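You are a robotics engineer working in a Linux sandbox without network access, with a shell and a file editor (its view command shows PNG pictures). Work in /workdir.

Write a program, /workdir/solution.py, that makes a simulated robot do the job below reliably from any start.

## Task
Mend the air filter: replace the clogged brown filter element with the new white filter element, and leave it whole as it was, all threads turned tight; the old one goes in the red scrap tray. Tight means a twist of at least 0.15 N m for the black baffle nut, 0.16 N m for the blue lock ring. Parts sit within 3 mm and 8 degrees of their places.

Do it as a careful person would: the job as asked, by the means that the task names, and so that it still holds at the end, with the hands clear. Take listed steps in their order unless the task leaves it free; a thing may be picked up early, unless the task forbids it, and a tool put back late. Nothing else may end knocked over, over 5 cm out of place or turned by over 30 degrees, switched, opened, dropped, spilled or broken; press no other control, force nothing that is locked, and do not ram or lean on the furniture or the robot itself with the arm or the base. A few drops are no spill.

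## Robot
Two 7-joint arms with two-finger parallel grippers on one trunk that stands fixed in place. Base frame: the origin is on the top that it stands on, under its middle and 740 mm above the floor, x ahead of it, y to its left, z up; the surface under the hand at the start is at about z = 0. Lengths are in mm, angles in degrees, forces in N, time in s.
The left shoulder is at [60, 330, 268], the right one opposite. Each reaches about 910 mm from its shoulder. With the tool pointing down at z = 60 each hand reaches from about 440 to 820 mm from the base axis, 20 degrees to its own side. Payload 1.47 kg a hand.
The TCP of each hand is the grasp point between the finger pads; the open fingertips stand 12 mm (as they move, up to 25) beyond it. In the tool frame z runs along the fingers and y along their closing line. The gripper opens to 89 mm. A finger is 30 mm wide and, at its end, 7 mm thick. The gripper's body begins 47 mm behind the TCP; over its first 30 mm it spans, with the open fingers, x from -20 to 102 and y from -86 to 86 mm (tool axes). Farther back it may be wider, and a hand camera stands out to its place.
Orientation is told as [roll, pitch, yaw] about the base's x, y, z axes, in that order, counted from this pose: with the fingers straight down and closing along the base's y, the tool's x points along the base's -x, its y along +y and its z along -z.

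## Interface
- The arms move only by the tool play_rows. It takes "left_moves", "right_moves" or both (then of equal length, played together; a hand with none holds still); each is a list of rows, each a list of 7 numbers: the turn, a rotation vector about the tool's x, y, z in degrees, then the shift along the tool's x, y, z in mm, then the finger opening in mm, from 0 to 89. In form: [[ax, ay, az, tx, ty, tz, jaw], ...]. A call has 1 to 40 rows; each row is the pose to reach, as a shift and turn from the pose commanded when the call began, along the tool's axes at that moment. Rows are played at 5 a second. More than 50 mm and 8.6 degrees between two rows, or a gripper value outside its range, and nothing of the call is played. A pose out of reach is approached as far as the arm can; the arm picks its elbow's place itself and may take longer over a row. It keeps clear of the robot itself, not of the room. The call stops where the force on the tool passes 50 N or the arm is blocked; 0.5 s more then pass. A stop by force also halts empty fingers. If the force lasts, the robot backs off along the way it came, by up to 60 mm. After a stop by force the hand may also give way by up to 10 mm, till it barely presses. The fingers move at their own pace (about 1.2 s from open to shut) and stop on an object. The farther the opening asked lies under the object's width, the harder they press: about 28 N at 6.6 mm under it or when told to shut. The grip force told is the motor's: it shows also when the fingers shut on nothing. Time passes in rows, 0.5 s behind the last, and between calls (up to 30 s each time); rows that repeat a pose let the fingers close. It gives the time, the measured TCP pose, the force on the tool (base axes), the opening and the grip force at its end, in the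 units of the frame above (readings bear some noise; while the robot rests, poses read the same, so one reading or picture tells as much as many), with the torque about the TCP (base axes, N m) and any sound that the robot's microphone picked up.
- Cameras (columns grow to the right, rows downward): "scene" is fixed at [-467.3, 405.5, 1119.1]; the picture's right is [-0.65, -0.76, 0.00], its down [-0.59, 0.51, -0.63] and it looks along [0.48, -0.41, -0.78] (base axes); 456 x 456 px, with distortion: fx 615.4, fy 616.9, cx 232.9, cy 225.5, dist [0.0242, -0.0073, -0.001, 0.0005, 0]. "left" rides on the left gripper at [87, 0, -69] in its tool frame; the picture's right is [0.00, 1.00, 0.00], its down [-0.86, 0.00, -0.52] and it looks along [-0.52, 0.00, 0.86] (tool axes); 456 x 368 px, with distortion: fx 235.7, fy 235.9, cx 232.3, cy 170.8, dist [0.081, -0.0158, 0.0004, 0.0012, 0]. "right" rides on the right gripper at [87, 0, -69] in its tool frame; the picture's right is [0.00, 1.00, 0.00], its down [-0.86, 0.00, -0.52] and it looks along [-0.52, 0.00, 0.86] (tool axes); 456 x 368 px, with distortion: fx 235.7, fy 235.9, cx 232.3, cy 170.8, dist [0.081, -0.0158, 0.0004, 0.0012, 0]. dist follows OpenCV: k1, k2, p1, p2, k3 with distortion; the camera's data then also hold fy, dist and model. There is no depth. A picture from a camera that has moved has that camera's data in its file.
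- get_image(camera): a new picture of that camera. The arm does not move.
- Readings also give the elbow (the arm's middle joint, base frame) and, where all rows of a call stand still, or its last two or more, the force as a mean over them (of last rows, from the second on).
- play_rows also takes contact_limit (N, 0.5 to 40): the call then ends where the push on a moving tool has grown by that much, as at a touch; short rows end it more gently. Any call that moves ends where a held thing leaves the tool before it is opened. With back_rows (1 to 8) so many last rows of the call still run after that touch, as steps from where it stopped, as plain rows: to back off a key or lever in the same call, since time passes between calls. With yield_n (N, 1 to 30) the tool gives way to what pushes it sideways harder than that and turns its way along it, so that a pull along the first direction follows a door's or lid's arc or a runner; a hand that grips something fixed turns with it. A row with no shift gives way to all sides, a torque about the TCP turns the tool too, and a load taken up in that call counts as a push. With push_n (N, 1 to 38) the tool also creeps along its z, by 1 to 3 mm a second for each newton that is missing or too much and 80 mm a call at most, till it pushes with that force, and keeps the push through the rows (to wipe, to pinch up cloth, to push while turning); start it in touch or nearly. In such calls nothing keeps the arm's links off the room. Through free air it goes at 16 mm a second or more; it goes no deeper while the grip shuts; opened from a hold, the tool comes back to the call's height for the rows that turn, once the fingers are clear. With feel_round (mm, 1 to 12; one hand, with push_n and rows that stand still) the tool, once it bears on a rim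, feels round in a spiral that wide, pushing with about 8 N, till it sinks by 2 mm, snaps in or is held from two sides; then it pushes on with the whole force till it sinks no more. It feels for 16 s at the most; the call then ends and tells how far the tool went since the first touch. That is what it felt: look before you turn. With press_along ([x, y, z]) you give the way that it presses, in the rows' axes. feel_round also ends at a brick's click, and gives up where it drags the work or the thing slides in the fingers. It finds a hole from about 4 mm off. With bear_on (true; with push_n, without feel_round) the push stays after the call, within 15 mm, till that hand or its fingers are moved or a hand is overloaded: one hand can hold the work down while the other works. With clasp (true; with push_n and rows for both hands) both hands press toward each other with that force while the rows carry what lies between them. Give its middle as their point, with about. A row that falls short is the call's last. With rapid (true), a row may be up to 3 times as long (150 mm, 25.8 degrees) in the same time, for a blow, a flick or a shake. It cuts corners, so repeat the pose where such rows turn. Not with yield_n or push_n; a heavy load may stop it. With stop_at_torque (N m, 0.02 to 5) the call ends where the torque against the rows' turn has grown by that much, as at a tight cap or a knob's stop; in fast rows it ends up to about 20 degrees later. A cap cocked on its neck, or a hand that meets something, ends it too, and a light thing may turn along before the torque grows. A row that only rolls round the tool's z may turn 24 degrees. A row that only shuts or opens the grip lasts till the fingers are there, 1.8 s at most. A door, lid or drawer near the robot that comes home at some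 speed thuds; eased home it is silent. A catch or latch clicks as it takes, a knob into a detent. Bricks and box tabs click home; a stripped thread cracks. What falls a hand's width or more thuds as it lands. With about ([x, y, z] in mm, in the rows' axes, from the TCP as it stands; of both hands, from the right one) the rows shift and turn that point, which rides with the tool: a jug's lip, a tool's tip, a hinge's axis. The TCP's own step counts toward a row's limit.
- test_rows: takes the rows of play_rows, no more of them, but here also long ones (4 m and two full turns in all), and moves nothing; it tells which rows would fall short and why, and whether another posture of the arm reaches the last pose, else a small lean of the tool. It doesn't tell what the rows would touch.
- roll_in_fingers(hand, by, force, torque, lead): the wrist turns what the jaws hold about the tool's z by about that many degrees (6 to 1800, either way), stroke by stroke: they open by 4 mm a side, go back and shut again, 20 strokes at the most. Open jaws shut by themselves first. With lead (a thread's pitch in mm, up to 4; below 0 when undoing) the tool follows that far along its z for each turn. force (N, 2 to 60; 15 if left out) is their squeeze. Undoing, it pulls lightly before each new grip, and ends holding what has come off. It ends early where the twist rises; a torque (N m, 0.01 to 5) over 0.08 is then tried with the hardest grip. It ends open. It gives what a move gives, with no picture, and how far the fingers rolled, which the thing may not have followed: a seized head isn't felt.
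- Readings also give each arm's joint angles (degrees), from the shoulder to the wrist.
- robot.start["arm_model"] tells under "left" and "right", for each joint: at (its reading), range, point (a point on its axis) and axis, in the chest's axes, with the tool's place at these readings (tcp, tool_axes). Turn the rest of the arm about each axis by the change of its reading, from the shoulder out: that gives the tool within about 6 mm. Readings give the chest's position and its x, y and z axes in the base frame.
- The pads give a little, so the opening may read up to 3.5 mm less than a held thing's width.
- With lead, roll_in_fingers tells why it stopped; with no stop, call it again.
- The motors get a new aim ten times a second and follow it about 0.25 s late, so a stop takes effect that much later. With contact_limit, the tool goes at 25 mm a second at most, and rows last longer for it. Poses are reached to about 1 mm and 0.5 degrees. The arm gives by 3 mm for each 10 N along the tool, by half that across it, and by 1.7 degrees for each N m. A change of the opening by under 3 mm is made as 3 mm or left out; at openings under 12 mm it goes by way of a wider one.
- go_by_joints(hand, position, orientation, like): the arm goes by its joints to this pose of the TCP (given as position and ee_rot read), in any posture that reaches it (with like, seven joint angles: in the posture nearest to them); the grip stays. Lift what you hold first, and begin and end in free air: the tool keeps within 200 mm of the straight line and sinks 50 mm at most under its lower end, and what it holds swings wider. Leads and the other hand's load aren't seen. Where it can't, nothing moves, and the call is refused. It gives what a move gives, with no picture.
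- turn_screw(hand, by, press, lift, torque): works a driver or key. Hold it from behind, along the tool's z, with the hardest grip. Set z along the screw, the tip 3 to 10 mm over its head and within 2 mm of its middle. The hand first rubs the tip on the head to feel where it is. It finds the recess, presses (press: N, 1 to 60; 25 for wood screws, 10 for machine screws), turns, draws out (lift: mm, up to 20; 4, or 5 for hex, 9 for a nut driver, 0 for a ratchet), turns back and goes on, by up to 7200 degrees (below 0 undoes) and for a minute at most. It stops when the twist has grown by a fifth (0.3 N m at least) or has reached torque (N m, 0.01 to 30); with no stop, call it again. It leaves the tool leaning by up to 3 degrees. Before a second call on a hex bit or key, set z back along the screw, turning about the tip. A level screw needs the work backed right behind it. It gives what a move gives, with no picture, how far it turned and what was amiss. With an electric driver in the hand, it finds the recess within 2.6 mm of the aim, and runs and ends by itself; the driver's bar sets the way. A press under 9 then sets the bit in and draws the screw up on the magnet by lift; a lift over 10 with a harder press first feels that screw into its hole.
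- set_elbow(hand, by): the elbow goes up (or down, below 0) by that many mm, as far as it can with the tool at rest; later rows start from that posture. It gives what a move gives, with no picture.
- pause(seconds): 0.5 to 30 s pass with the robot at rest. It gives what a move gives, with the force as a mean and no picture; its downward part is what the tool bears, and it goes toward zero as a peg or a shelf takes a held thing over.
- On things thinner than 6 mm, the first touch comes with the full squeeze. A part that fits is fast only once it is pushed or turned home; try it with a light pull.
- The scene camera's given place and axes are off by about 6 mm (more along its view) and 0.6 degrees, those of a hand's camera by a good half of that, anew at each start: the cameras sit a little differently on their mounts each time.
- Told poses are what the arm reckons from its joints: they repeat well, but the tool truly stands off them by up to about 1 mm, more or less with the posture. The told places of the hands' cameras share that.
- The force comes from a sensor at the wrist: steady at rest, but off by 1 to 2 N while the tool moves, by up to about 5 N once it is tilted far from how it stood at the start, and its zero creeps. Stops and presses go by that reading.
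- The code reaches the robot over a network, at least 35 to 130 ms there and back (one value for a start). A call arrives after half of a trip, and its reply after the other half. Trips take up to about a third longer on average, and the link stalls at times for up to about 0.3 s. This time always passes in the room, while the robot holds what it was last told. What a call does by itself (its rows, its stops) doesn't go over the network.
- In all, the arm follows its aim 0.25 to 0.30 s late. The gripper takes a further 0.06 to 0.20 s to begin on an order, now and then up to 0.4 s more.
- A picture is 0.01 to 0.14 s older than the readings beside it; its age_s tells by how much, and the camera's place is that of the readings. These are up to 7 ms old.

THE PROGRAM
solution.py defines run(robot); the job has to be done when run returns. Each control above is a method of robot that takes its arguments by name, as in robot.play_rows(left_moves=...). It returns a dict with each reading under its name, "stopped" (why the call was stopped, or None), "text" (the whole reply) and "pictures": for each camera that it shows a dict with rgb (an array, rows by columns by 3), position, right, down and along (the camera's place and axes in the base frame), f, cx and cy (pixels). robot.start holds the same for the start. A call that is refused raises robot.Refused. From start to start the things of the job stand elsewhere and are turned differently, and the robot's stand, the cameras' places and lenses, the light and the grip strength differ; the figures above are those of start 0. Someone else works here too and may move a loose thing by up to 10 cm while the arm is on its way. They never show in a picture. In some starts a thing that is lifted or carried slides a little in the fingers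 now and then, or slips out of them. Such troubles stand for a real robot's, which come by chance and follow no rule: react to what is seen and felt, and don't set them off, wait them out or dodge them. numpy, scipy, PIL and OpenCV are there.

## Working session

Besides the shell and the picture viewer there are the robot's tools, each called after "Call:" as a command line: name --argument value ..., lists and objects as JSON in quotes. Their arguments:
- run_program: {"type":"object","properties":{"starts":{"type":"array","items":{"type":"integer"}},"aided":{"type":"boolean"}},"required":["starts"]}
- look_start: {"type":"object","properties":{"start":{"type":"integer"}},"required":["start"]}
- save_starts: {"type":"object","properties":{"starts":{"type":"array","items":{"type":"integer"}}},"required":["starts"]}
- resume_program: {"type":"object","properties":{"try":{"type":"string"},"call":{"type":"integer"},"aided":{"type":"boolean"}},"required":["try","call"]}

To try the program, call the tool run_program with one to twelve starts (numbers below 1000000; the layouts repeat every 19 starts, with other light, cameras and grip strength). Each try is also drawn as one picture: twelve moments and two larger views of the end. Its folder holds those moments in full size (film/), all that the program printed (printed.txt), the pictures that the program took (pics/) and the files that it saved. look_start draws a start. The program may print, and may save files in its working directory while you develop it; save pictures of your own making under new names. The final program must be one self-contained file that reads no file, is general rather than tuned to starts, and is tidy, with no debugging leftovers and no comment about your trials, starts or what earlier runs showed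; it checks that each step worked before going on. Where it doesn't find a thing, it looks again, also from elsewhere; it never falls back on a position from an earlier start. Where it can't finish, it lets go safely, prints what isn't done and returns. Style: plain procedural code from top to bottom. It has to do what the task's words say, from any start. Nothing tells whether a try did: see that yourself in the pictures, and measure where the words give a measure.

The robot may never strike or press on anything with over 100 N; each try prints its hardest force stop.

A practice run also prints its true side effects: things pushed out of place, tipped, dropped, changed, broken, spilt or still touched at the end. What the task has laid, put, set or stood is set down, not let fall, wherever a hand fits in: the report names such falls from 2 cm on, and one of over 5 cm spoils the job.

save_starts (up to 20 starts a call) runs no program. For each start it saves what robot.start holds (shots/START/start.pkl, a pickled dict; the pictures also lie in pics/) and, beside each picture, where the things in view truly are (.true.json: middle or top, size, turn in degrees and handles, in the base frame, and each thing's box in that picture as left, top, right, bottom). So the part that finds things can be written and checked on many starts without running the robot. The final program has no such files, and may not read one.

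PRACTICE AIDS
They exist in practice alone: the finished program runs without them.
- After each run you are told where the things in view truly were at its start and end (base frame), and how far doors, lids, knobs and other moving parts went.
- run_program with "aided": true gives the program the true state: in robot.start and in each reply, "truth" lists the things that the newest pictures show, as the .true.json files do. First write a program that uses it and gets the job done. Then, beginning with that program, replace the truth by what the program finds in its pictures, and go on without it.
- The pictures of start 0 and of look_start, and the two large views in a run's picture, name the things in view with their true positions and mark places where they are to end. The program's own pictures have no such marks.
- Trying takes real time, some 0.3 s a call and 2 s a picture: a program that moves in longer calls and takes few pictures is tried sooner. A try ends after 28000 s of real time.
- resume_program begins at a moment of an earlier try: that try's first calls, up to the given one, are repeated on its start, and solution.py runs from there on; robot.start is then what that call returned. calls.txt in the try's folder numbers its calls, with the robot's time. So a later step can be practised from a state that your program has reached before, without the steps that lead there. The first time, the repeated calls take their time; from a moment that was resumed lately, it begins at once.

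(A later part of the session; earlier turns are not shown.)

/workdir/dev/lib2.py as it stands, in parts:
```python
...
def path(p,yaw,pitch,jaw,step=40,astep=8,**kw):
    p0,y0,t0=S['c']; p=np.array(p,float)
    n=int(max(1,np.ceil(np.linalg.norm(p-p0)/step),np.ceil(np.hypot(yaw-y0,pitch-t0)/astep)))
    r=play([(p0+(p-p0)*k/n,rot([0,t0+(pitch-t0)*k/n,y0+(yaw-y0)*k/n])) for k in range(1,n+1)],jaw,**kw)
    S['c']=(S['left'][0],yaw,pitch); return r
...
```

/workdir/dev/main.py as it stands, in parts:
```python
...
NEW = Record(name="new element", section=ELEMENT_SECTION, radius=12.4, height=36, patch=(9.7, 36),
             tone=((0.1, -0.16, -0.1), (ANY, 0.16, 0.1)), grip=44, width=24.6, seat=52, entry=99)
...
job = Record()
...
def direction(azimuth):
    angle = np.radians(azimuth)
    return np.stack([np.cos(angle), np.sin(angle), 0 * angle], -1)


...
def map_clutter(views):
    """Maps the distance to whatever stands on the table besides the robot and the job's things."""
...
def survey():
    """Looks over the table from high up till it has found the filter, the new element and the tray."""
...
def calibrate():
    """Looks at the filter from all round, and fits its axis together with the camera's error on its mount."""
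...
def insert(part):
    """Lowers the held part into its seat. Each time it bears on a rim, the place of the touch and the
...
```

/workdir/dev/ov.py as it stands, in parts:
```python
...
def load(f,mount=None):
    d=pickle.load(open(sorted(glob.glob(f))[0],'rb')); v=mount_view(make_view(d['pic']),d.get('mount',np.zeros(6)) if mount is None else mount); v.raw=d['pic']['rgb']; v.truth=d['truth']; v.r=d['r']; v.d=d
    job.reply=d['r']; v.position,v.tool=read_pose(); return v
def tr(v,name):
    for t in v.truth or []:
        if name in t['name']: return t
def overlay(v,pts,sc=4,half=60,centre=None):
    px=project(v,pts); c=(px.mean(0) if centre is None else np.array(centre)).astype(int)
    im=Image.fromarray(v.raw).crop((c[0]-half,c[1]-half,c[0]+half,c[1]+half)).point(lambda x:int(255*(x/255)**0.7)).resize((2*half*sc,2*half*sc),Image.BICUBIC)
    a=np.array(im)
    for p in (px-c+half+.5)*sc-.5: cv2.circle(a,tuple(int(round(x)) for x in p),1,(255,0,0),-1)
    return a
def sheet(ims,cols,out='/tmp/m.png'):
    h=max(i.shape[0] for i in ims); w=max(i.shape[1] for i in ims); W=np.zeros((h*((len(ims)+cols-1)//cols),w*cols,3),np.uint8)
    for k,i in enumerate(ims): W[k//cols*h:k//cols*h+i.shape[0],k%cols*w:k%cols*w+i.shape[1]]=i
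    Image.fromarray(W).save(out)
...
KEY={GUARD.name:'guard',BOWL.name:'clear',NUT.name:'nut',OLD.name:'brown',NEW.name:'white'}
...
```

Call:
run_program --starts '[0,1,2,4,6,7,9,10,11,13,14,17]' --aided true

```text
start 0: the program ran to its end; ended at 525 s after 304 calls; force stops 0; side effects: none; picture: runs/033_start0/film.png
truly, at the start (base frame, mm): new white filter element middle [247.0, -98.0, 18.0], turned -4.0 degrees; clear filter bowl middle [140.0, -120.0, 95.0], turned -90.0 degrees; grey bowl guard middle [140.0, -120.0, 90.0], turned -90.0 degrees; black baffle nut middle [140.0, -120.0, 95.0], turned -90.0 degrees; blue lock ring middle [140.0, -120.0, 61.0], turned -90.0 degrees; scrap top [144.0, 73.0, 4.0], turned -132.0 degrees; leaflet middle [420.0, -219.0, 133.0], turned -89.0 degrees; red scrap tray middle [144.0, 73.0, 18.0], turned -132.0 degrees
truly, at the end (base frame, mm): new white filter element middle [298.0, -191.0, 12.0], turned 56.0 degrees; clear filter bowl middle [263.0, 138.0, 20.0], turned 129.0 degrees; grey bowl guard middle [224.0, 3.0, 29.0], turned -84.0 degrees; black baffle nut middle [354.0, 102.0, 15.0], turned 102.0 degrees; blue lock ring middle [224.0, 4.0, 8.0], turned -39.0 degrees; clogged brown filter element middle [299.0, 38.0, 12.0], turned -87.0 degrees; scrap top [144.0, 73.0, 4.0], turned -132.0 degrees; leaflet middle [420.0, -219.0, 133.0], turned -89.0 degrees; red scrap tray middle [144.0, 73.0, 18.0], turned -132.0 degrees
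bowl guard [273.  53. 224.] [{'centre': [224.0, 3.0, 29.0], 'yaw': -84.0, 'tilt': 0, 'foot_top_z': [0.0, 58.0]}, {'centre': [224.0, 4.0, 8.0], 'yaw': -39.0, 'tilt': 0, 'foot_top_z': [0.0, 16.0]}]
filter bow [289.  79. 208.] [{'centre': [310.0, 79.0, 20.0], 'yaw': -48.0, 'tilt': 92, 'foot_top_z': [-10.0, 51.0]}]
baffle nut [411. 124. 141.] [{'centre': [354.0, 102.0, 15.0], 'yaw': 102.0, 'tilt': 87, 'foot_top_z': [-7.0, 36.0]}]
clogged el [426.  71. 164.] [{'centre': [299.0, 38.0, 12.0], 'yaw': -87.0, 'tilt': 90, 'foot_top_z': [-4.0, 27.0]}]
new elemen [ 144. -119.  164.] [{'centre': [298.0, -191.0, 12.0], 'yaw': 56.0, 'tilt': 90, 'foot_top_z': [-4.0, 27.0]}]

start 1: the program ran to its end; ended at 564 s after 317 calls; force stops 0; side effects: af worn was dropped, not set down; picture: runs/033_start1/film.png
truly, at the start (base frame, mm): new white filter element middle [121.0, -110.0, 18.0], turned -116.0 degrees; clear filter bowl middle [190.0, -170.0, 95.0], turned -90.0 degrees; grey bowl guard middle [190.0, -170.0, 90.0], turned -90.0 degrees; black baffle nut middle [190.0, -170.0, 95.0], turned -90.0 degrees; blue lock ring middle [190.0, -170.0, 61.0], turned -90.0 degrees; scrap top [305.0, 233.0, 4.0], turned -92.0 degrees; leaflet middle [429.0, -246.0, 133.0], turned -75.0 degrees
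truly, at the end (base frame, mm): new white filter element middle [81.0, -113.0, 18.0], turned -97.0 degrees; clear filter bowl middle [308.0, 85.0, 20.0], turned -28.0 degrees; grey bowl guard middle [211.0, -39.0, 29.0], turned -84.0 degrees; blue lock ring middle [211.0, -39.0, 8.0], turned -40.0 degrees; leaflet middle [450.0, -234.0, 133.0], turned -81.0 degrees; red scrap tray middle [305.0, 233.0, 18.0], turned -92.0 degrees
bowl guard [220.  20. 224.] [{'centre': [211.0, -40.0, 29.0], 'yaw': -85.0, 'tilt': 0, 'foot_top_z': [0.0, 58.0]}, {'centre': [211.0, -39.0, 8.0], 'yaw': -40.0, 'tilt': 0, 'foot_top_z': [0.0, 16.0]}]
filter bow [242. -46. 208.] [{'centre': [308.0, 85.0, 20.0], 'yaw': -28.0, 'tilt': 92, 'foot_top_z': [-10.0, 51.0]}]
baffle nut [372.  24. 141.] [{'centre': [302.0, -17.0, 7.0], 'yaw': 45.0, 'tilt': 0, 'foot_top_z': [0.0, 15.0]}]
clogged el [364.  15. 164.] [{'centre': [325.0, -27.0, 27.0], 'yaw': -89.0, 'tilt': 26, 'foot_top_z': [4.0, 51.0]}]
new elemen [ 189. -169.  164.] [{'centre': [81.0, -113.0, 18.0], 'yaw': -97.0, 'tilt': 180, 'foot_top_z': [0.0, 36.0]}]

start 2: the program ran to its end; ended at 571 s after 316 calls; force stops 0; side effects: af worn was dropped, not set down; picture: runs/033_start2/film.png
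truly, at the start (base frame, mm): new white filter element middle [274.0, 62.0, 18.0], turned -33.0 degrees; clear filter bowl middle [140.0, -120.0, 95.0], turned -90.0 degrees; grey bowl guard middle [140.0, -120.0, 90.0], turned -90.0 degrees; black baffle nut middle [140.0, -120.0, 95.0], turned -90.0 degrees; blue lock ring middle [140.0, -120.0, 61.0], turned -90.0 degrees; scrap top [386.0, 202.0, 4.0], turned -121.0 degrees; leaflet middle [406.0, -256.0, 133.0], turned -75.0 degrees; red scrap tray middle [386.0, 202.0, 18.0], turned -121.0 degrees
truly, at the end (base frame, mm): new white filter element middle [250.0, 28.0, 18.0], turned -19.0 degrees; clear filter bowl middle [401.0, -173.0, 22.0], turned -158.0 degrees; grey bowl guard middle [148.0, -6.0, 29.0], turned -85.0 degrees; black baffle nut middle [335.0, 0.0, 7.0], turned 34.0 degrees; blue lock ring middle [147.0, -5.0, 8.0], turned -35.0 degrees; red scrap tray middle [386.0, 202.0, 18.0], turned -121.0 degrees
bowl guard [155.  40. 224.] [{'centre': [148.0, -6.0, 29.0], 'yaw': -85.0, 'tilt': 0, 'foot_top_z': [0.0, 58.0]}, {'centre': [147.0, -5.0, 8.0], 'yaw': -35.0, 'tilt': 0, 'foot_top_z': [0.0, 16.0]}]
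filter bow [395.  41. 208.] [{'centre': [375.0, -77.0, 22.0], 'yaw': -158.0, 'tilt': 89, 'foot_top_z': [-4.0, 49.0]}]
baffle nut [383.  33. 141.] [{'centre': [335.0, 0.0, 7.0], 'yaw': 34.0, 'tilt': 0, 'foot_top_z': [0.0, 15.0]}]
clogged el [288. -27. 164.] [{'centre': [327.0, -201.0, 15.0], 'yaw': 41.0, 'tilt': 90, 'foot_top_z': [-1.0, 30.0]}]
new elemen [217. -16. 164.] [{'centre': [250.0, 28.0, 18.0], 'yaw': -19.0, 'tilt': 0, 'foot_top_z': [0.0, 36.0]}]

start 4: the program ran to its end; ended at 509 s after 299 calls; force stops 0; side effects: af worn was dropped, not set down; picture: runs/033_start4/film.png
truly, at the start (base frame, mm): new white filter element middle [228.0, -177.0, 18.0], turned -44.0 degrees; clear filter bowl middle [140.0, -120.0, 95.0], turned -90.0 degrees; grey bowl guard middle [140.0, -120.0, 90.0], turned -90.0 degrees; black baffle nut middle [140.0, -120.0, 95.0], turned -90.0 degrees; blue lock ring middle [140.0, -120.0, 61.0], turned -90.0 degrees; scrap top [419.0, 114.0, 4.0], turned -69.0 degrees; leaflet middle [411.0, -233.0, 133.0], turned -103.0 degrees; red scrap tray middle [419.0, 114.0, 18.0], turned -69.0 degrees
truly, at the end (base frame, mm): new white filter element middle [311.0, -147.0, 12.0], turned -71.0 degrees; clear filter bowl middle [115.0, 166.0, 20.0], turned 116.0 degrees; grey bowl guard middle [217.0, -39.0, 29.0], turned -86.0 degrees; black baffle nut middle [204.0, -83.0, 11.0], turned -73.0 degrees; blue lock ring middle [217.0, -38.0, 8.0], turned -40.0 degrees; clogged brown filter element middle [148.0, 61.0, 12.0], turned 103.0 degrees; scrap top [419.0, 114.0, 4.0], turned -69.0 degrees; leaflet middle [411.0, -233.0, 133.0], turned -103.0 degrees; red scrap tray middle [419.0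, 114.0, 18.0], turned -69.0 degrees
bowl guard [258.   3. 224.] [{'centre': [216.0, -39.0, 29.0], 'yaw': -84.0, 'tilt': 0, 'foot_top_z': [0.0, 58.0]}, {'centre': [216.0, -39.0, 8.0], 'yaw': -40.0, 'tilt': 0, 'foot_top_z': [0.0, 16.0]}]
filter bow [220.  -6. 208.] [{'centre': [140.0, 106.0, 20.0], 'yaw': -81.0, 'tilt': 92, 'foot_top_z': [-10.0, 50.0]}]
baffle nut [240. -26. 141.] [{'centre': [204.0, -83.0, 11.0], 'yaw': -73.0, 'tilt': 17, 'foot_top_z': [-1.0, 24.0]}]
clogged el [316.  27. 164.] [{'centre': [148.0, 61.0, 12.0], 'yaw': 103.0, 'tilt': 90, 'foot_top_z': [-4.0, 27.0]}]
new elemen [ 169. -140.  164.] [{'centre': [311.0, -147.0, 12.0], 'yaw': -71.0, 'tilt': 90, 'foot_top_z': [-4.0, 27.0]}]

start 6: the program ran to its end; ended at 518 s after 296 calls; force stops 0; side effects: none; picture: runs/033_start6/film.png
truly, at the start (base frame, mm): new white filter element middle [180.0, 49.0, 18.0], turned 54.0 degrees; clear filter bowl middle [190.0, -70.0, 95.0], turned -90.0 degrees; grey bowl guard middle [190.0, -70.0, 90.0], turned -90.0 degrees; black baffle nut middle [190.0, -70.0, 95.0], turned -90.0 degrees; blue lock ring middle [190.0, -70.0, 61.0], turned -90.0 degrees; scrap top [339.0, 263.0, 4.0], turned -94.0 degrees; leaflet middle [453.0, -180.0, 133.0], turned -77.0 degrees; red scrap tray middle [339.0, 263.0, 18.0], turned -94.0 degrees
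truly, at the end (base frame, mm): new white filter element middle [200.0, 104.0, 18.0], turned 23.0 degrees; clear filter bowl middle [286.0, -63.0, 20.0], turned -31.0 degrees; grey bowl guard middle [250.0, 54.0, 25.0], turned -14.0 degrees; black baffle nut middle [205.0, 19.0, 7.0], turned -86.0 degrees; blue lock ring middle [239.0, 30.0, 29.0], turned -26.0 degrees; clogged brown filter element middle [229.0, 143.0, 18.0], turned 53.0 degrees; red scrap tray middle [339.0, 263.0, 18.0], turned -94.0 degrees; leaflet middle [454.0, -180.0, 133.0], turned -77.0 degrees
bowl guard [263.  34. 224.] [{'centre': [249.0, 56.0, 25.0], 'yaw': -5.0, 'tilt': 96, 'foot_top_z': [-12.0, 63.0]}, {'centre': [242.0, 30.0, 29.0], 'yaw': -15.0, 'tilt': 93, 'foot_top_z': [-6.0, 63.0]}]
filter bow [285.  47. 208.] [{'centre': [286.0, -63.0, 20.0], 'yaw': -31.0, 'tilt': 92, 'foot_top_z': [-5.0, 45.0]}]
baffle nut [265.  33. 141.] [{'centre': [205.0, 19.0, 7.0], 'yaw': -86.0, 'tilt': 0, 'foot_top_z': [0.0, 15.0]}]
clogged el [338. 135. 164.] [{'centre': [255.0, 65.0, 58.0], 'yaw': -69.0, 'tilt': 85, 'foot_top_z': [40.0, 76.0]}]
new elemen [192. -84. 164.] [{'centre': [200.0, 104.0, 18.0], 'yaw': 23.0, 'tilt': 0, 'foot_top_z': [0.0, 36.0]}]

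start 7: the program ran to its end; ended at 539 s after 320 calls; force stops 0; side effects: af worn was dropped, not set down; picture: runs/033_start7/film.png
truly, at the start (base frame, mm): new white filter element middle [174.0, -289.0, 18.0], turned -33.0 degrees; clear filter bowl middle [140.0, -170.0, 95.0], turned -90.0 degrees; grey bowl guard middle [140.0, -170.0, 90.0], turned -90.0 degrees; black baffle nut middle [140.0, -170.0, 95.0], turned -90.0 degrees; blue lock ring middle [140.0, -170.0, 61.0], turned -90.0 degrees; scrap top [212.0, 109.0, 4.0], turned -132.0 degrees; leaflet middle [396.0, -236.0, 133.0], turned -90.0 degrees; red scrap tray middle [212.0, 109.0, 18.0], turned -132.0 degrees
truly, at the end (base frame, mm): new white filter element middle [227.0, -418.0, 12.0], turned 29.0 degrees; clear filter bowl middle [213.0, -168.0, 23.0], turned -126.0 degrees; grey bowl guard middle [212.0, -67.0, 29.0], turned -79.0 degrees; black baffle nut middle [328.0, 29.0, 7.0], turned 35.0 degrees; blue lock ring middle [212.0, -67.0, 8.0], turned -38.0 degrees; clogged brown filter element middle [270.0, 39.0, 18.0], turned -170.0 degrees; scrap top [212.0, 109.0, 4.0], turned -132.0 degrees; leaflet middle [396.0, -237.0, 133.0], turned -90.0 degrees; red scrap tray middle [212.0, 109.0, 18.0], turned -132.0 degrees
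bowl guard [206. -69. 224.] [{'centre': [212.0, -68.0, 29.0], 'yaw': -79.0, 'tilt': 0, 'foot_top_z': [0.0, 58.0]}, {'centre': [212.0, -67.0, 8.0], 'yaw': -38.0, 'tilt': 0, 'foot_top_z': [0.0, 16.0]}]
filter bow [275. -29. 208.] [{'centre': [213.0, -168.0, 23.0], 'yaw': -126.0, 'tilt': 100, 'foot_top_z': [-14.0, 59.0]}]
baffle nut [367.  67. 141.] [{'centre': [328.0, 29.0, 7.0], 'yaw': 35.0, 'tilt': 0, 'foot_top_z': [0.0, 15.0]}]
clogged el [339.  37. 164.] [{'centre': [270.0, 39.0, 18.0], 'yaw': -170.0, 'tilt': 180, 'foot_top_z': [0.0, 36.0]}]
new elemen [ 153. -204.  164.] [{'centre': [227.0, -418.0, 12.0], 'yaw': 29.0, 'tilt': 90, 'foot_top_z': [-5.0, 29.0]}]

start 9: the program ran to its end; ended at 532 s after 311 calls; force stops 0; side effects: af worn was dropped, not set down; picture: runs/033_start9/film.png
truly, at the start (base frame, mm): new white filter element middle [235.0, 55.0, 18.0], turned -58.0 degrees; clear filter bowl middle [190.0, -220.0, 95.0], turned -90.0 degrees; grey bowl guard middle [190.0, -220.0, 90.0], turned -90.0 degrees; black baffle nut middle [190.0, -220.0, 95.0], turned -90.0 degrees; blue lock ring middle [190.0, -220.0, 61.0], turned -90.0 degrees; scrap top [264.0, 210.0, 4.0], turned -75.0 degrees; leaflet middle [450.0, -302.0, 133.0], turned -94.0 degrees; foam crash pad middle [530.0, 300.0, 10.0], turned -89.0 degrees
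truly, at the end (base frame, mm): new white filter element middle [211.0, -147.0, 20.0], turned 179.0 degrees; clear filter bowl middle [177.0, 32.0, 20.0], turned -65.0 degrees; grey bowl guard middle [202.0, -98.0, 26.0], turned 28.0 degrees; black baffle nut middle [341.0, -227.0, 7.0], turned -160.0 degrees; blue lock ring middle [201.0, -119.0, 28.0], turned -4.0 degrees; clogged brown filter element middle [341.0, -126.0, 12.0], turned -131.0 degrees; scrap top [264.0, 210.0, 4.0], turned -75.0 degrees; leaflet middle [450.0, -302.0, 133.0], turned -94.0 degrees; red scrap tray middle [264.0, 210.0, 18.0], turned -75.0 degrees
bowl guard [199. -87. 224.] [{'centre': [202.0, -98.0, 26.0], 'yaw': 29.0, 'tilt': 99, 'foot_top_z': [-8.0, 60.0]}, {'centre': [201.0, -111.0, 30.0], 'yaw': 5.0, 'tilt': 106, 'foot_top_z': [-11.0, 70.0]}]
filter bow [ 261. -119.  208.] [{'centre': [177.0, 32.0, 20.0], 'yaw': -65.0, 'tilt': 92, 'foot_top_z': [-5.0, 46.0]}]
baffle nut [ 255. -123.  141.] [{'centre': [341.0, -227.0, 7.0], 'yaw': -160.0, 'tilt': 180, 'foot_top_z': [0.0, 15.0]}]
clogged el [ 260. -115.  164.] [{'centre': [341.0, -126.0, 12.0], 'yaw': -131.0, 'tilt': 90, 'foot_top_z': [0.0, 24.0]}]
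new elemen [ 195. -187.  164.] [{'centre': [211.0, -147.0, 20.0], 'yaw': 179.0, 'tilt': 70, 'foot_top_z': [-3.0, 42.0]}]

start 10: the program ran to its end; ended at 503 s after 294 calls; force stops 0; side effects: af worn was dropped, not set down; picture: runs/033_start10/film.png
truly, at the start (base frame, mm): new white filter element middle [288.0, -147.0, 18.0], turned 170.0 degrees; clear filter bowl middle [190.0, -170.0, 95.0], turned -90.0 degrees; grey bowl guard middle [190.0, -170.0, 90.0], turned -90.0 degrees; black baffle nut middle [190.0, -170.0, 95.0], turned -90.0 degrees; blue lock ring middle [190.0, -170.0, 61.0], turned -90.0 degrees; scrap top [349.0, 218.0, 4.0], turned -97.0 degrees; leaflet middle [460.0, -203.0, 133.0], turned -98.0 degrees
truly, at the end (base frame, mm): new white filter element middle [319.0, -147.0, 12.0], turned 121.0 degrees; clear filter bowl middle [280.0, -82.0, 20.0], turned -65.0 degrees; grey bowl guard middle [210.0, -55.0, 29.0], turned -87.0 degrees; black baffle nut middle [209.0, -57.0, 7.0], turned 45.0 degrees; blue lock ring middle [209.0, -54.0, 8.0], turned -42.0 degrees; clogged brown filter element middle [215.0, -62.0, 33.0], turned -102.0 degrees; scrap top [349.0, 218.0, 4.0], turned -97.0 degrees; leaflet middle [460.0, -203.0, 133.0], turned -98.0 degrees; red scrap tray middle [349.0, 218.0, 18.0], turned -97.0 degrees
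bowl guard [226. -39. 224.] [{'centre': [209.0, -55.0, 29.0], 'yaw': -87.0, 'tilt': 0, 'foot_top_z': [0.0, 58.0]}, {'centre': [209.0, -54.0, 8.0], 'yaw': -42.0, 'tilt': 0, 'foot_top_z': [0.0, 16.0]}]
filter bow [260. -72. 208.] [{'centre': [277.0, -75.0, 20.0], 'yaw': -65.0, 'tilt': 92, 'foot_top_z': [-10.0, 50.0]}]
baffle nut [224.   5. 141.] [{'centre': [209.0, -58.0, 7.0], 'yaw': 45.0, 'tilt': 0, 'foot_top_z': [0.0, 15.0]}]
clogged el [221. -12. 164.] [{'centre': [215.0, -62.0, 33.0], 'yaw': -102.0, 'tilt': 0, 'foot_top_z': [15.0, 51.0]}]
new elemen [ 198. -167.  164.] [{'centre': [319.0, -147.0, 12.0], 'yaw': 121.0, 'tilt': 90, 'foot_top_z': [-4.0, 27.0]}]

start 11: the program ran to its end; ended at 506 s after 301 calls; force stops 0; side effects: af worn was dropped, not set down; picture: runs/033_start11/film.png
truly, at the start (base frame, mm): new white filter element middle [374.0, 116.0, 18.0], turned 0.0 degrees; clear filter bowl middle [190.0, -170.0, 95.0], turned -90.0 degrees; grey bowl guard middle [190.0, -170.0, 90.0], turned -90.0 degrees; black baffle nut middle [190.0, -170.0, 95.0], turned -90.0 degrees; blue lock ring middle [190.0, -170.0, 61.0], turned -90.0 degrees; clogged brown filter element middle [190.0, -170.0, 70.0], turned -90.0 degrees; scrap top [156.0, 73.0, 4.0], turned 47.0 degrees; leaflet middle [499.0, -178.0, 133.0], turned -97.0 degrees; red scrap tray middle [156.0, 73.0, 18.0], turned 47.0 degrees
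truly, at the end (base frame, mm): new white filter element middle [350.0, 42.0, 12.0], turned -86.0 degrees; clear filter bowl middle [190.0, 1.0, 20.0], turned 139.0 degrees; grey bowl guard middle [292.0, -82.0, 33.0], turned 4.0 degrees; black baffle nut middle [300.0, -20.0, 7.0], turned 44.0 degrees; blue lock ring middle [288.0, -71.0, 8.0], turned -37.0 degrees; clogged brown filter element middle [250.0, 2.0, 12.0], turned 159.0 degrees; scrap top [155.0, 75.0, 4.0], turned 48.0 degrees; red scrap tray middle [155.0, 75.0, 18.0], turned 48.0 degrees; leaflet middle [499.0, -178.0, 133.0], turned -97.0 degrees; foam crash pad middle [530.0, 350.0, 10.0], turned -89.0 degrees
bowl guard [267. -81. 224.] [{'centre': [291.0, -78.0, 34.0], 'yaw': 2.0, 'tilt': 121, 'foot_top_z': [-9.0, 77.0]}, {'centre': [286.0, -65.0, 8.0], 'yaw': -39.0, 'tilt': 180, 'foot_top_z': [0.0, 16.0]}]
filter bow [313.  34. 208.] [{'centre': [223.0, -25.0, 20.0], 'yaw': 133.0, 'tilt': 92, 'foot_top_z': [-11.0, 51.0]}]
baffle nut [329.  18. 141.] [{'centre': [298.0, -20.0, 7.0], 'yaw': 44.0, 'tilt': 0, 'foot_top_z': [0.0, 15.0]}]
clogged el [292.  24. 164.] [{'centre': [250.0, 2.0, 12.0], 'yaw': 159.0, 'tilt': 90, 'foot_top_z': [-4.0, 27.0]}]
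new elemen [262. -57. 164.] [{'centre': [350.0, 42.0, 12.0], 'yaw': -86.0, 'tilt': 90, 'foot_top_z': [-5.0, 29.0]}]

start 13: the program ran to its end; ended at 532 s after 300 calls; force stops 0; side effects: af worn was dropped, not set down; picture: runs/033_start13/film.png
truly, at the start (base frame, mm): new white filter element middle [264.0, -67.0, 18.0], turned 43.0 degrees; clear filter bowl middle [190.0, -170.0, 95.0], turned -90.0 degrees; grey bowl guard middle [190.0, -170.0, 90.0], turned -90.0 degrees; black baffle nut middle [190.0, -170.0, 95.0], turned -90.0 degrees; blue lock ring middle [190.0, -170.0, 61.0], turned -90.0 degrees; scrap top [195.0, 94.0, 4.0], turned -11.0 degrees; leaflet middle [453.0, -212.0, 133.0], turned -100.0 degrees; red scrap tray middle [195.0, 94.0, 18.0], turned -11.0 degrees
truly, at the end (base frame, mm): new white filter element middle [331.0, -209.0, 12.0], turned 171.0 degrees; clear filter bowl middle [334.0, -54.0, 20.0], turned -178.0 degrees; grey bowl guard middle [314.0, 36.0, 29.0], turned -85.0 degrees; black baffle nut middle [288.0, -17.0, 15.0], turned 93.0 degrees; blue lock ring middle [315.0, 35.0, 8.0], turned -44.0 degrees; clogged brown filter element middle [302.0, -72.0, 12.0], turned 178.0 degrees; scrap top [195.0, 94.0, 4.0], turned -11.0 degrees; leaflet middle [453.0, -212.0, 133.0], turned -100.0 degrees; red scrap tray middle [195.0, 94.0, 18.0], turned -11.0 degrees
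bowl guard [344.  85. 224.] [{'centre': [314.0, 36.0, 29.0], 'yaw': -85.0, 'tilt': 0, 'foot_top_z': [0.0, 58.0]}, {'centre': [315.0, 35.0, 8.0], 'yaw': -44.0, 'tilt': 0, 'foot_top_z': [0.0, 16.0]}]
filter bow [348.  34. 208.] [{'centre': [317.0, -55.0, 20.0], 'yaw': 31.0, 'tilt': 92, 'foot_top_z': [-4.0, 44.0]}]
baffle nut [292.  37. 141.] [{'centre': [288.0, -17.0, 15.0], 'yaw': 93.0, 'tilt': 87, 'foot_top_z': [-7.0, 36.0]}]
clogged el [313.   2. 164.] [{'centre': [302.0, -72.0, 12.0], 'yaw': 178.0, 'tilt': 90, 'foot_top_z': [-4.0, 29.0]}]
new elemen [ 222. -132.  164.] [{'centre': [331.0, -209.0, 12.0], 'yaw': 171.0, 'tilt': 90, 'foot_top_z': [-4.0, 27.0]}]

start 14: the program ran to its end; ended at 519 s after 298 calls; force stops 0; side effects: af worn was dropped, not set down; picture: runs/033_start14/film.png
truly, at the start (base frame, mm): new white filter element middle [268.0, -11.0, 18.0], turned 74.0 degrees; clear filter bowl middle [140.0, -170.0, 95.0], turned -90.0 degrees; grey bowl guard middle [140.0, -170.0, 90.0], turned -90.0 degrees; black baffle nut middle [140.0, -170.0, 95.0], turned -90.0 degrees; blue lock ring middle [140.0, -170.0, 61.0], turned -90.0 degrees; clogged brown filter element middle [140.0, -170.0, 70.0], turned -90.0 degrees; scrap top [335.0, 234.0, 4.0], turned -101.0 degrees; leaflet middle [410.0, -290.0, 133.0], turned -70.0 degrees; red scrap tray middle [335.0, 234.0, 18.0], turned -101.0 degrees
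truly, at the end (base frame, mm): new white filter element middle [219.0, -65.0, 12.0], turned 136.0 degrees; clear filter bowl middle [283.0, 138.0, 20.0], turned -77.0 degrees; grey bowl guard middle [337.0, -23.0, 29.0], turned -84.0 degrees; black baffle nut middle [116.0, -46.0, 7.0], turned -123.0 degrees; blue lock ring middle [337.0, -23.0, 8.0], turned -42.0 degrees; clogged brown filter element middle [338.0, 98.0, 12.0], turned 57.0 degrees; leaflet middle [462.0, -255.0, 133.0], turned -86.0 degrees; red scrap tray middle [335.0, 234.0, 18.0], turned -101.0 degrees
bowl guard [385.  12. 224.] [{'centre': [337.0, -23.0, 29.0], 'yaw': -84.0, 'tilt': 0, 'foot_top_z': [0.0, 58.0]}, {'centre': [337.0, -23.0, 8.0], 'yaw': -42.0, 'tilt': 0, 'foot_top_z': [0.0, 16.0]}]
filter bow [347.  33. 208.] [{'centre': [283.0, 138.0, 20.0], 'yaw': -77.0, 'tilt': 91, 'foot_top_z': [-7.0, 47.0]}]
baffle nut [168. -33. 141.] [{'centre': [116.0, -46.0, 7.0], 'yaw': -123.0, 'tilt': 180, 'foot_top_z': [0.0, 15.0]}]
clogged el [436.  12. 164.] [{'centre': [338.0, 98.0, 12.0], 'yaw': 57.0, 'tilt': 90, 'foot_top_z': [-4.0, 27.0]}]
new elemen [ 158. -147.  164.] [{'centre': [219.0, -65.0, 12.0], 'yaw': 136.0, 'tilt': 90, 'foot_top_z': [-5.0, 29.0]}]

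start 17: the program ran to its end; ended at 525 s after 301 calls; force stops 0; side effects: af worn was dropped, not set down; picture: runs/033_start17/film.png
truly, at the start (base frame, mm): new white filter element middle [230.0, -298.0, 18.0], turned -30.0 degrees; clear filter bowl middle [140.0, -220.0, 95.0], turned -90.0 degrees; grey bowl guard middle [140.0, -220.0, 90.0], turned -90.0 degrees; black baffle nut middle [140.0, -220.0, 95.0], turned -90.0 degrees; blue lock ring middle [140.0, -220.0, 61.0], turned -90.0 degrees; scrap top [279.0, 141.0, 4.0], turned -128.0 degrees; leaflet middle [447.0, -198.0, 133.0], turned -92.0 degrees; red scrap tray middle [279.0, 141.0, 18.0], turned -128.0 degrees
truly, at the end (base frame, mm): new white filter element middle [305.0, -309.0, 12.0], turned -6.0 degrees; clear filter bowl middle [205.0, -173.0, 20.0], turned -156.0 degrees; grey bowl guard middle [253.0, -119.0, 25.0], turned -60.0 degrees; black baffle nut middle [162.0, -57.0, 15.0], turned -26.0 degrees; blue lock ring middle [228.0, -132.0, 29.0], turned -64.0 degrees; clogged brown filter element middle [196.0, -87.0, 18.0], turned -97.0 degrees; leaflet middle [447.0, -198.0, 133.0], turned -92.0 degrees
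bowl guard [ 226. -105.  224.] [{'centre': [253.0, -120.0, 25.0], 'yaw': -61.0, 'tilt': 96, 'foot_top_z': [-10.0, 60.0]}, {'centre': [227.0, -133.0, 29.0], 'yaw': -65.0, 'tilt': 95, 'foot_top_z': [-6.0, 64.0]}]
filter bow [172. -28. 208.] [{'centre': [205.0, -173.0, 20.0], 'yaw': -156.0, 'tilt': 92, 'foot_top_z': [-4.0, 44.0]}]
baffle nut [174.   2. 141.] [{'centre': [162.0, -57.0, 15.0], 'yaw': -26.0, 'tilt': 87, 'foot_top_z': [-5.0, 34.0]}]
clogged el [220. -33. 164.] [{'centre': [196.0, -87.0, 18.0], 'yaw': -97.0, 'tilt': 0, 'foot_top_z': [0.0, 36.0]}]
new elemen [ 135. -216.  164.] [{'centre': [305.0, -309.0, 12.0], 'yaw': -6.0, 'tilt': 90, 'foot_top_z': [-4.0, 27.0]}]
```

```bash
cd /workdir && python3 - <<'EOF'
import pickle,glob
for s in (1,14):
    last=None
    for f in sorted(glob.glob(f'runs/033_start{s}/*.pkl')):
        p=pickle.load(open(f,'rb'))
        t=[t for t in p['truth'] or [] if 'leaflet' in t['name']]
        print(s,f.split('/')[-1],p['r']['time_s'],p['r']['left_position'],p['r']['left_ee_rot'][2],t and (t[0]['centre'],t[0]['yaw']))
EOF
grep -c leant runs/033_start14/log.txt runs/033_start1/log.txt
```

```text
1 001_survey.pkl 10.8 [300.0, -130.1, 379.7] 0.1 ([429.0, -246.0, 133.0], -75.0)
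1 002_survey.pkl 14.6 [329.7, 130.3, 379.4] 0.1 []
1 003_survey.pkl 17.1 [299.8, 109.0, 329.7] 0.0 []
1 004_calibrate.pkl 29.7 [192.7, -166.5, 200.1] -98.1 ([429.0, -246.0, 133.0], -75.0)
1 005_calibrate.pkl 34.2 [193.0, -166.7, 171.8] -134.9 ([429.0, -246.0, 133.0], -75.0)
1 006_calibrate.pkl 37.0 [192.4, -166.5, 200.6] 180.0 ([429.0, -246.0, 133.0], -75.0)
1 007_calibrate.pkl 39.7 [232.1, -126.0, 229.7] 100.0 ([429.0, -246.0, 133.0], -75.0)
1 008_calibrate.pkl 43.1 [232.8, -166.4, 185.4] 59.9 ([429.0, -246.0, 133.0], -75.0)
1 009_calibrate.pkl 46.0 [232.5, -166.4, 230.3] -0.1 ([429.0, -246.0, 133.0], -75.0)
1 010_seen_slide.pkl 160.4 [190.9, -169.4, 111.6] -135.0 ([429.0, -246.0, 133.0], -75.0)
1 011_dropA.pkl 172.9 [219.5, 20.4, 260.1] -135.0 ([429.0, -246.0, 133.0], -75.0)
1 012_dropB.pkl 175.5 [211.0, -39.5, 190.3] -135.2 ([429.0, -246.0, 133.0], -75.0)
1 013_dropB.pkl 178.9 [211.2, -39.3, 150.2] -165.0 ([429.0, -246.0, 133.0], -75.0)
1 014_seen_slide.pkl 188.8 [190.7, -169.9, 115.0] -135.0 ([429.0, -246.0, 133.0], -75.0)
1 015_dropA.pkl 203.1 [241.3, -46.5, 260.4] -135.0 ([429.0, -246.0, 133.0], -75.0)
1 016_dropB.pkl 204.7 [307.6, 85.2, 190.3] -135.1 ([429.0, -246.0, 133.0], -75.0)
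1 017_dropB.pkl 206.3 [307.5, 84.8, 150.8] -165.1 ([429.0, -246.0, 133.0], -75.0)
1 018_seen_slide.pkl 457.3 [191.0, -169.7, 122.0] -134.9 ([429.0, -246.0, 133.0], -75.0)
1 019_dropA.pkl 469.2 [371.4, 23.3, 259.8] -135.0 ([450.0, -234.0, 133.0], -81.0)
1 020_dropB.pkl 474.3 [303.0, -17.6, 189.8] -104.9 ([450.0, -234.0, 133.0], -81.0)
1 021_dropB.pkl 483.6 [302.2, -17.4, 150.2] 75.0 ([450.0, -234.0, 133.0], -81.0)
1 022_seen_slide.pkl 501.6 [190.7, -170.2, 96.0] -134.9 ([450.0, -234.0, 133.0], -81.0)
1 023_dropA.pkl 514.6 [363.2, 15.4, 260.0] -135.0 ([450.0, -234.0, 133.0], -81.0)
1 024_dropB.pkl 521.2 [324.8, -27.4, 189.6] -104.9 ([450.0, -234.0, 133.0], -81.0)
1 025_dropB.pkl 530.7 [324.4, -27.3, 149.4] 74.9 ([450.0, -234.0, 133.0], -81.0)
1 026_hover_over.pkl 544.0 [123.4, -106.5, 77.9] -179.9 ([450.0, -234.0, 133.0], -81.0)
1 027_hover_over.pkl 545.1 [121.8, -109.8, 72.7] -179.9 ([450.0, -234.0, 133.0], -81.0)
1 028_seen_slide.pkl 549.1 [121.7, -110.0, 43.9] -179.9 ([450.0, -234.0, 133.0], -81.0)
1 029_dropA.pkl 559.1 [190.0, -167.7, 260.3] -135.2 ([450.0, -234.0, 133.0], -81.0)
1 030_dropB.pkl 562.0 [81.2, -112.4, 190.1] 179.7 ([450.0, -234.0, 133.0], -81.0)
1 031_dropB.pkl 564.2 [80.9, -112.1, 150.2] 150.2 ([450.0, -234.0, 133.0], -81.0)
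14 001_survey.pkl 10.7 [299.7, -130.2, 380.5] -0.2 ([410.0, -290.0, 133.0], -70.0)
14 002_survey.pkl 14.7 [329.9, 129.7, 380.1] 0.0 []
14 003_survey.pkl 17.9 [300.3, 110.2, 329.9] -0.2 []
14 004_calibrate.pkl 27.8 [135.2, -173.7, 200.5] -98.0 ([410.0, -290.0, 133.0], -70.0)
14 005_calibrate.pkl 30.6 [135.8, -172.9, 172.5] -135.0 ([410.0, -290.0, 133.0], -70.0)
14 006_calibrate.pkl 33.4 [135.2, -173.2, 199.9] 180.0 ([410.0, -290.0, 133.0], -70.0)
14 007_calibrate.pkl 36.2 [175.3, -133.1, 229.8] 100.0 ([410.0, -290.0, 133.0], -70.0)
14 008_calibrate.pkl 39.5 [175.5, -173.0, 184.8] 60.3 ([410.0, -290.0, 133.0], -70.0)
14 009_calibrate.pkl 42.3 [175.1, -173.2, 230.2] 0.0 ([410.0, -290.0, 133.0], -70.0)
14 010_seen_slide.pkl 153.8 [139.5, -170.6, 111.7] -135.1 ([410.0, -290.0, 133.0], -70.0)
14 011_dropA.pkl 168.4 [385.0, 12.9, 260.5] -135.0 ([410.0, -290.0, 133.0], -70.0)
14 012_dropB.pkl 170.6 [338.0, -22.8, 191.0] -135.0 ([408.0, -291.0, 133.0], -70.0)
14 013_dropB.pkl 174.8 [337.3, -22.8, 149.8] -105.1 ([408.0, -291.0, 133.0], -70.0)
14 014_seen_slide.pkl 188.2 [139.1, -169.9, 115.1] -135.1 ([408.0, -291.0, 133.0], -70.0)
14 015_dropA.pkl 201.2 [346.8, 32.7, 260.4] -135.0 ([408.0, -291.0, 133.0], -70.0)
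14 016_dropB.pkl 203.6 [282.6, 138.1, 189.5] -135.2 []
14 017_dropB.pkl 205.2 [283.3, 137.3, 150.6] -165.0 []
14 018_seen_slide.pkl 451.2 [139.7, -170.4, 121.7] -135.1 ([408.0, -291.0, 133.0], -70.0)
14 019_dropA.pkl 461.0 [168.2, -33.0, 259.9] -135.0 ([408.0, -291.0, 133.0], -70.0)
14 020_dropB.pkl 462.3 [115.6, -46.2, 189.8] -150.0 ([408.0, -291.0, 133.0], -70.0)
14 021_dropB.pkl 466.8 [115.8, -46.0, 149.9] 165.0 ([408.0, -291.0, 133.0], -70.0)
14 022_seen_slide.pkl 476.8 [139.5, -170.2, 95.9] -135.0 ([408.0, -291.0, 133.0], -70.0)
14 023_dropA.pkl 489.1 [436.2, 11.5, 259.8] -134.9 ([462.0, -255.0, 133.0], -86.0)
14 024_dropB.pkl 490.8 [337.5, 98.6, 190.1] -135.1 ([462.0, -255.0, 133.0], -86.0)
14 025_dropB.pkl 492.3 [337.6, 97.8, 150.3] -164.9 ([462.0, -255.0, 133.0], -86.0)
14 026_hover_over.pkl 499.4 [263.4, -15.9, 78.5] -165.0 ([462.0, -255.0, 133.0], -86.0)
14 027_hover_over.pkl 500.4 [264.9, -14.0, 73.3] -165.0 ([462.0, -255.0, 133.0], -86.0)
14 028_seen_slide.pkl 504.4 [265.5, -13.7, 44.6] -165.0 ([462.0, -255.0, 133.0], -86.0)
14 029_dropA.pkl 515.4 [158.5, -146.5, 260.2] -134.9 ([462.0, -255.0, 133.0], -86.0)
14 030_dropB.pkl 516.9 [218.9, -65.0, 190.4] -135.1 ([462.0, -255.0, 133.0], -86.0)
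14 031_dropB.pkl 518.4 [219.0, -65.0, 150.1] -165.0 ([462.0, -255.0, 133.0], -86.0)
runs/033_start14/log.txt:0
runs/033_start1/log.txt:0
```

```bash
cd /workdir && python3 - <<'EOF'
import sys; sys.path.insert(0,'dev')
from ov import *
ims=[]
for f in sorted(glob.glob('runs/033_start*/*dropB*.pkl'))[::2]:
    v=load(f); nm=v.d['stack'][-1][6:]; t=tr(v,KEY[nm])
    if t and t['tilt']>5: ims.append((nm,overlay(v,np.array([t['centre']]),sc=1,half=70)))
ims.sort(key=lambda x:x[0]); print(len(ims))
sheet([cv2.resize(i,None,fx=1.1,fy=1.1) for _,i in ims],8)
EOF
```

```text
40
```

View /tmp/m.png

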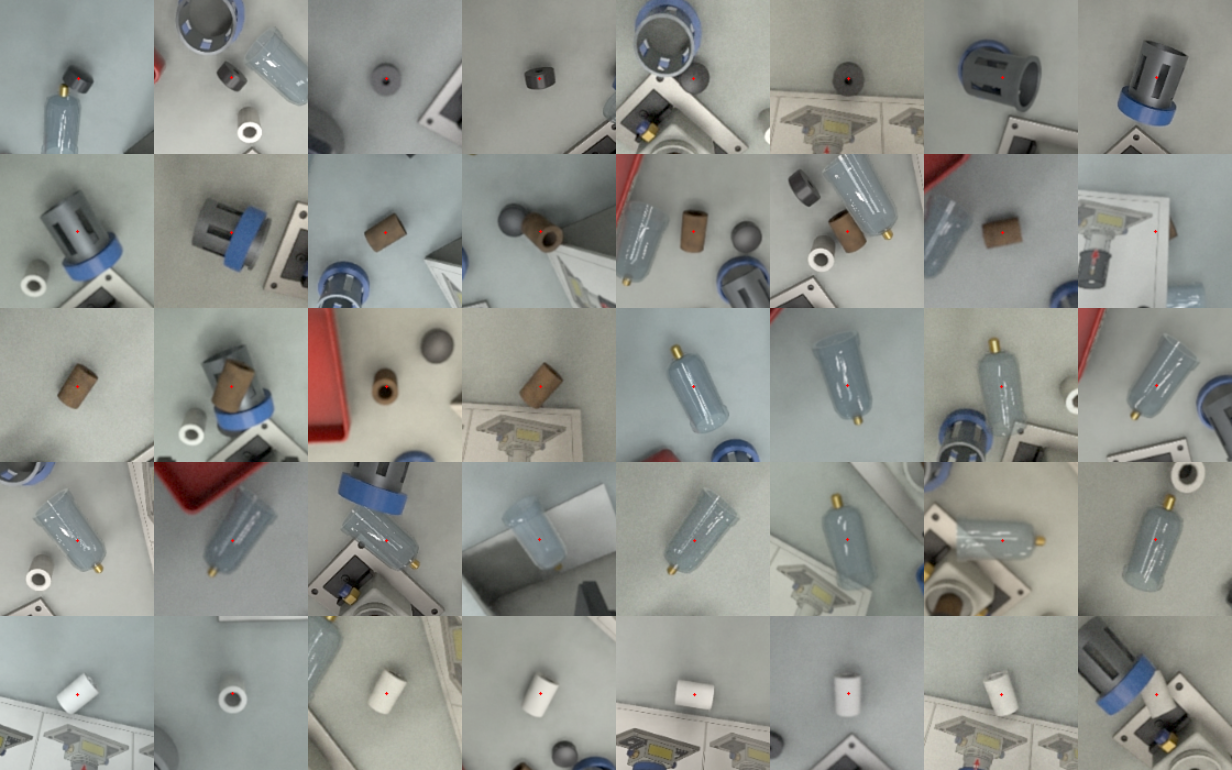

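```bash
cd /workdir && cat > dev/t12.py <<'EOF'
import sys; sys.path.insert(0,'/workdir/dev')
from ov import *
import re
ims=[]
for d in sorted(glob.glob('/workdir/runs/033_start*')):
    fs=sorted(glob.glob(d+'/*survey.pkl')); cal=sorted(glob.glob(d+'/*calibrate.pkl'))
    views=[load(f,np.zeros(6)) for f in fs]
    T={t['name']:t for v in views for t in v.truth}
    job.axis=np.array(T['blue lock ring']['centre']); job.tray=np.array(T['red scrap tray']['centre']); job.places={NEW.name:np.array(T['new white filter element']['centre'])}
    map_clutter(views)
    im=np.clip(128+job.room*1.5,0,255).astype(np.uint8); im=np.dstack([im]*3); im[job.room<=0]=(60,20,20)
    im=cv2.resize(im,None,fx=1.5,fy=1.5,interpolation=cv2.INTER_NEAREST)
    L=T['leaflet']; u=direction(L['yaw']); w=direction(L['yaw']+90); c=np.array(L['centre'])
    px=lambda p:(int((p[1]+600)/4*1.5),int((p[0]+100)/4*1.5))
    for back,col in ((134,(0,255,0)),(193,(0,120,255))):
        q=[c+a*210*u+(b-96.5)*w for a,b in ((-1,0),(1,0),(1,back),(-1,back))]
        cv2.polylines(im,[np.array([px(p) for p in q])],True,col,1)
    ims.append(im[::-1,::-1][:280,30:420])
sheet(ims,3)
EOF
python3 dev/t12.py; python3 - <<'EOF'
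import sys; sys.path.insert(0,'/workdir/dev')
from ov import *
sheet([load(f'/workdir/runs/033_start{s}/00{k}_*').raw for s in (1,14) for k in (1,2,3)],3,'/tmp/n.png')
EOF
```

```text
(no output)
```

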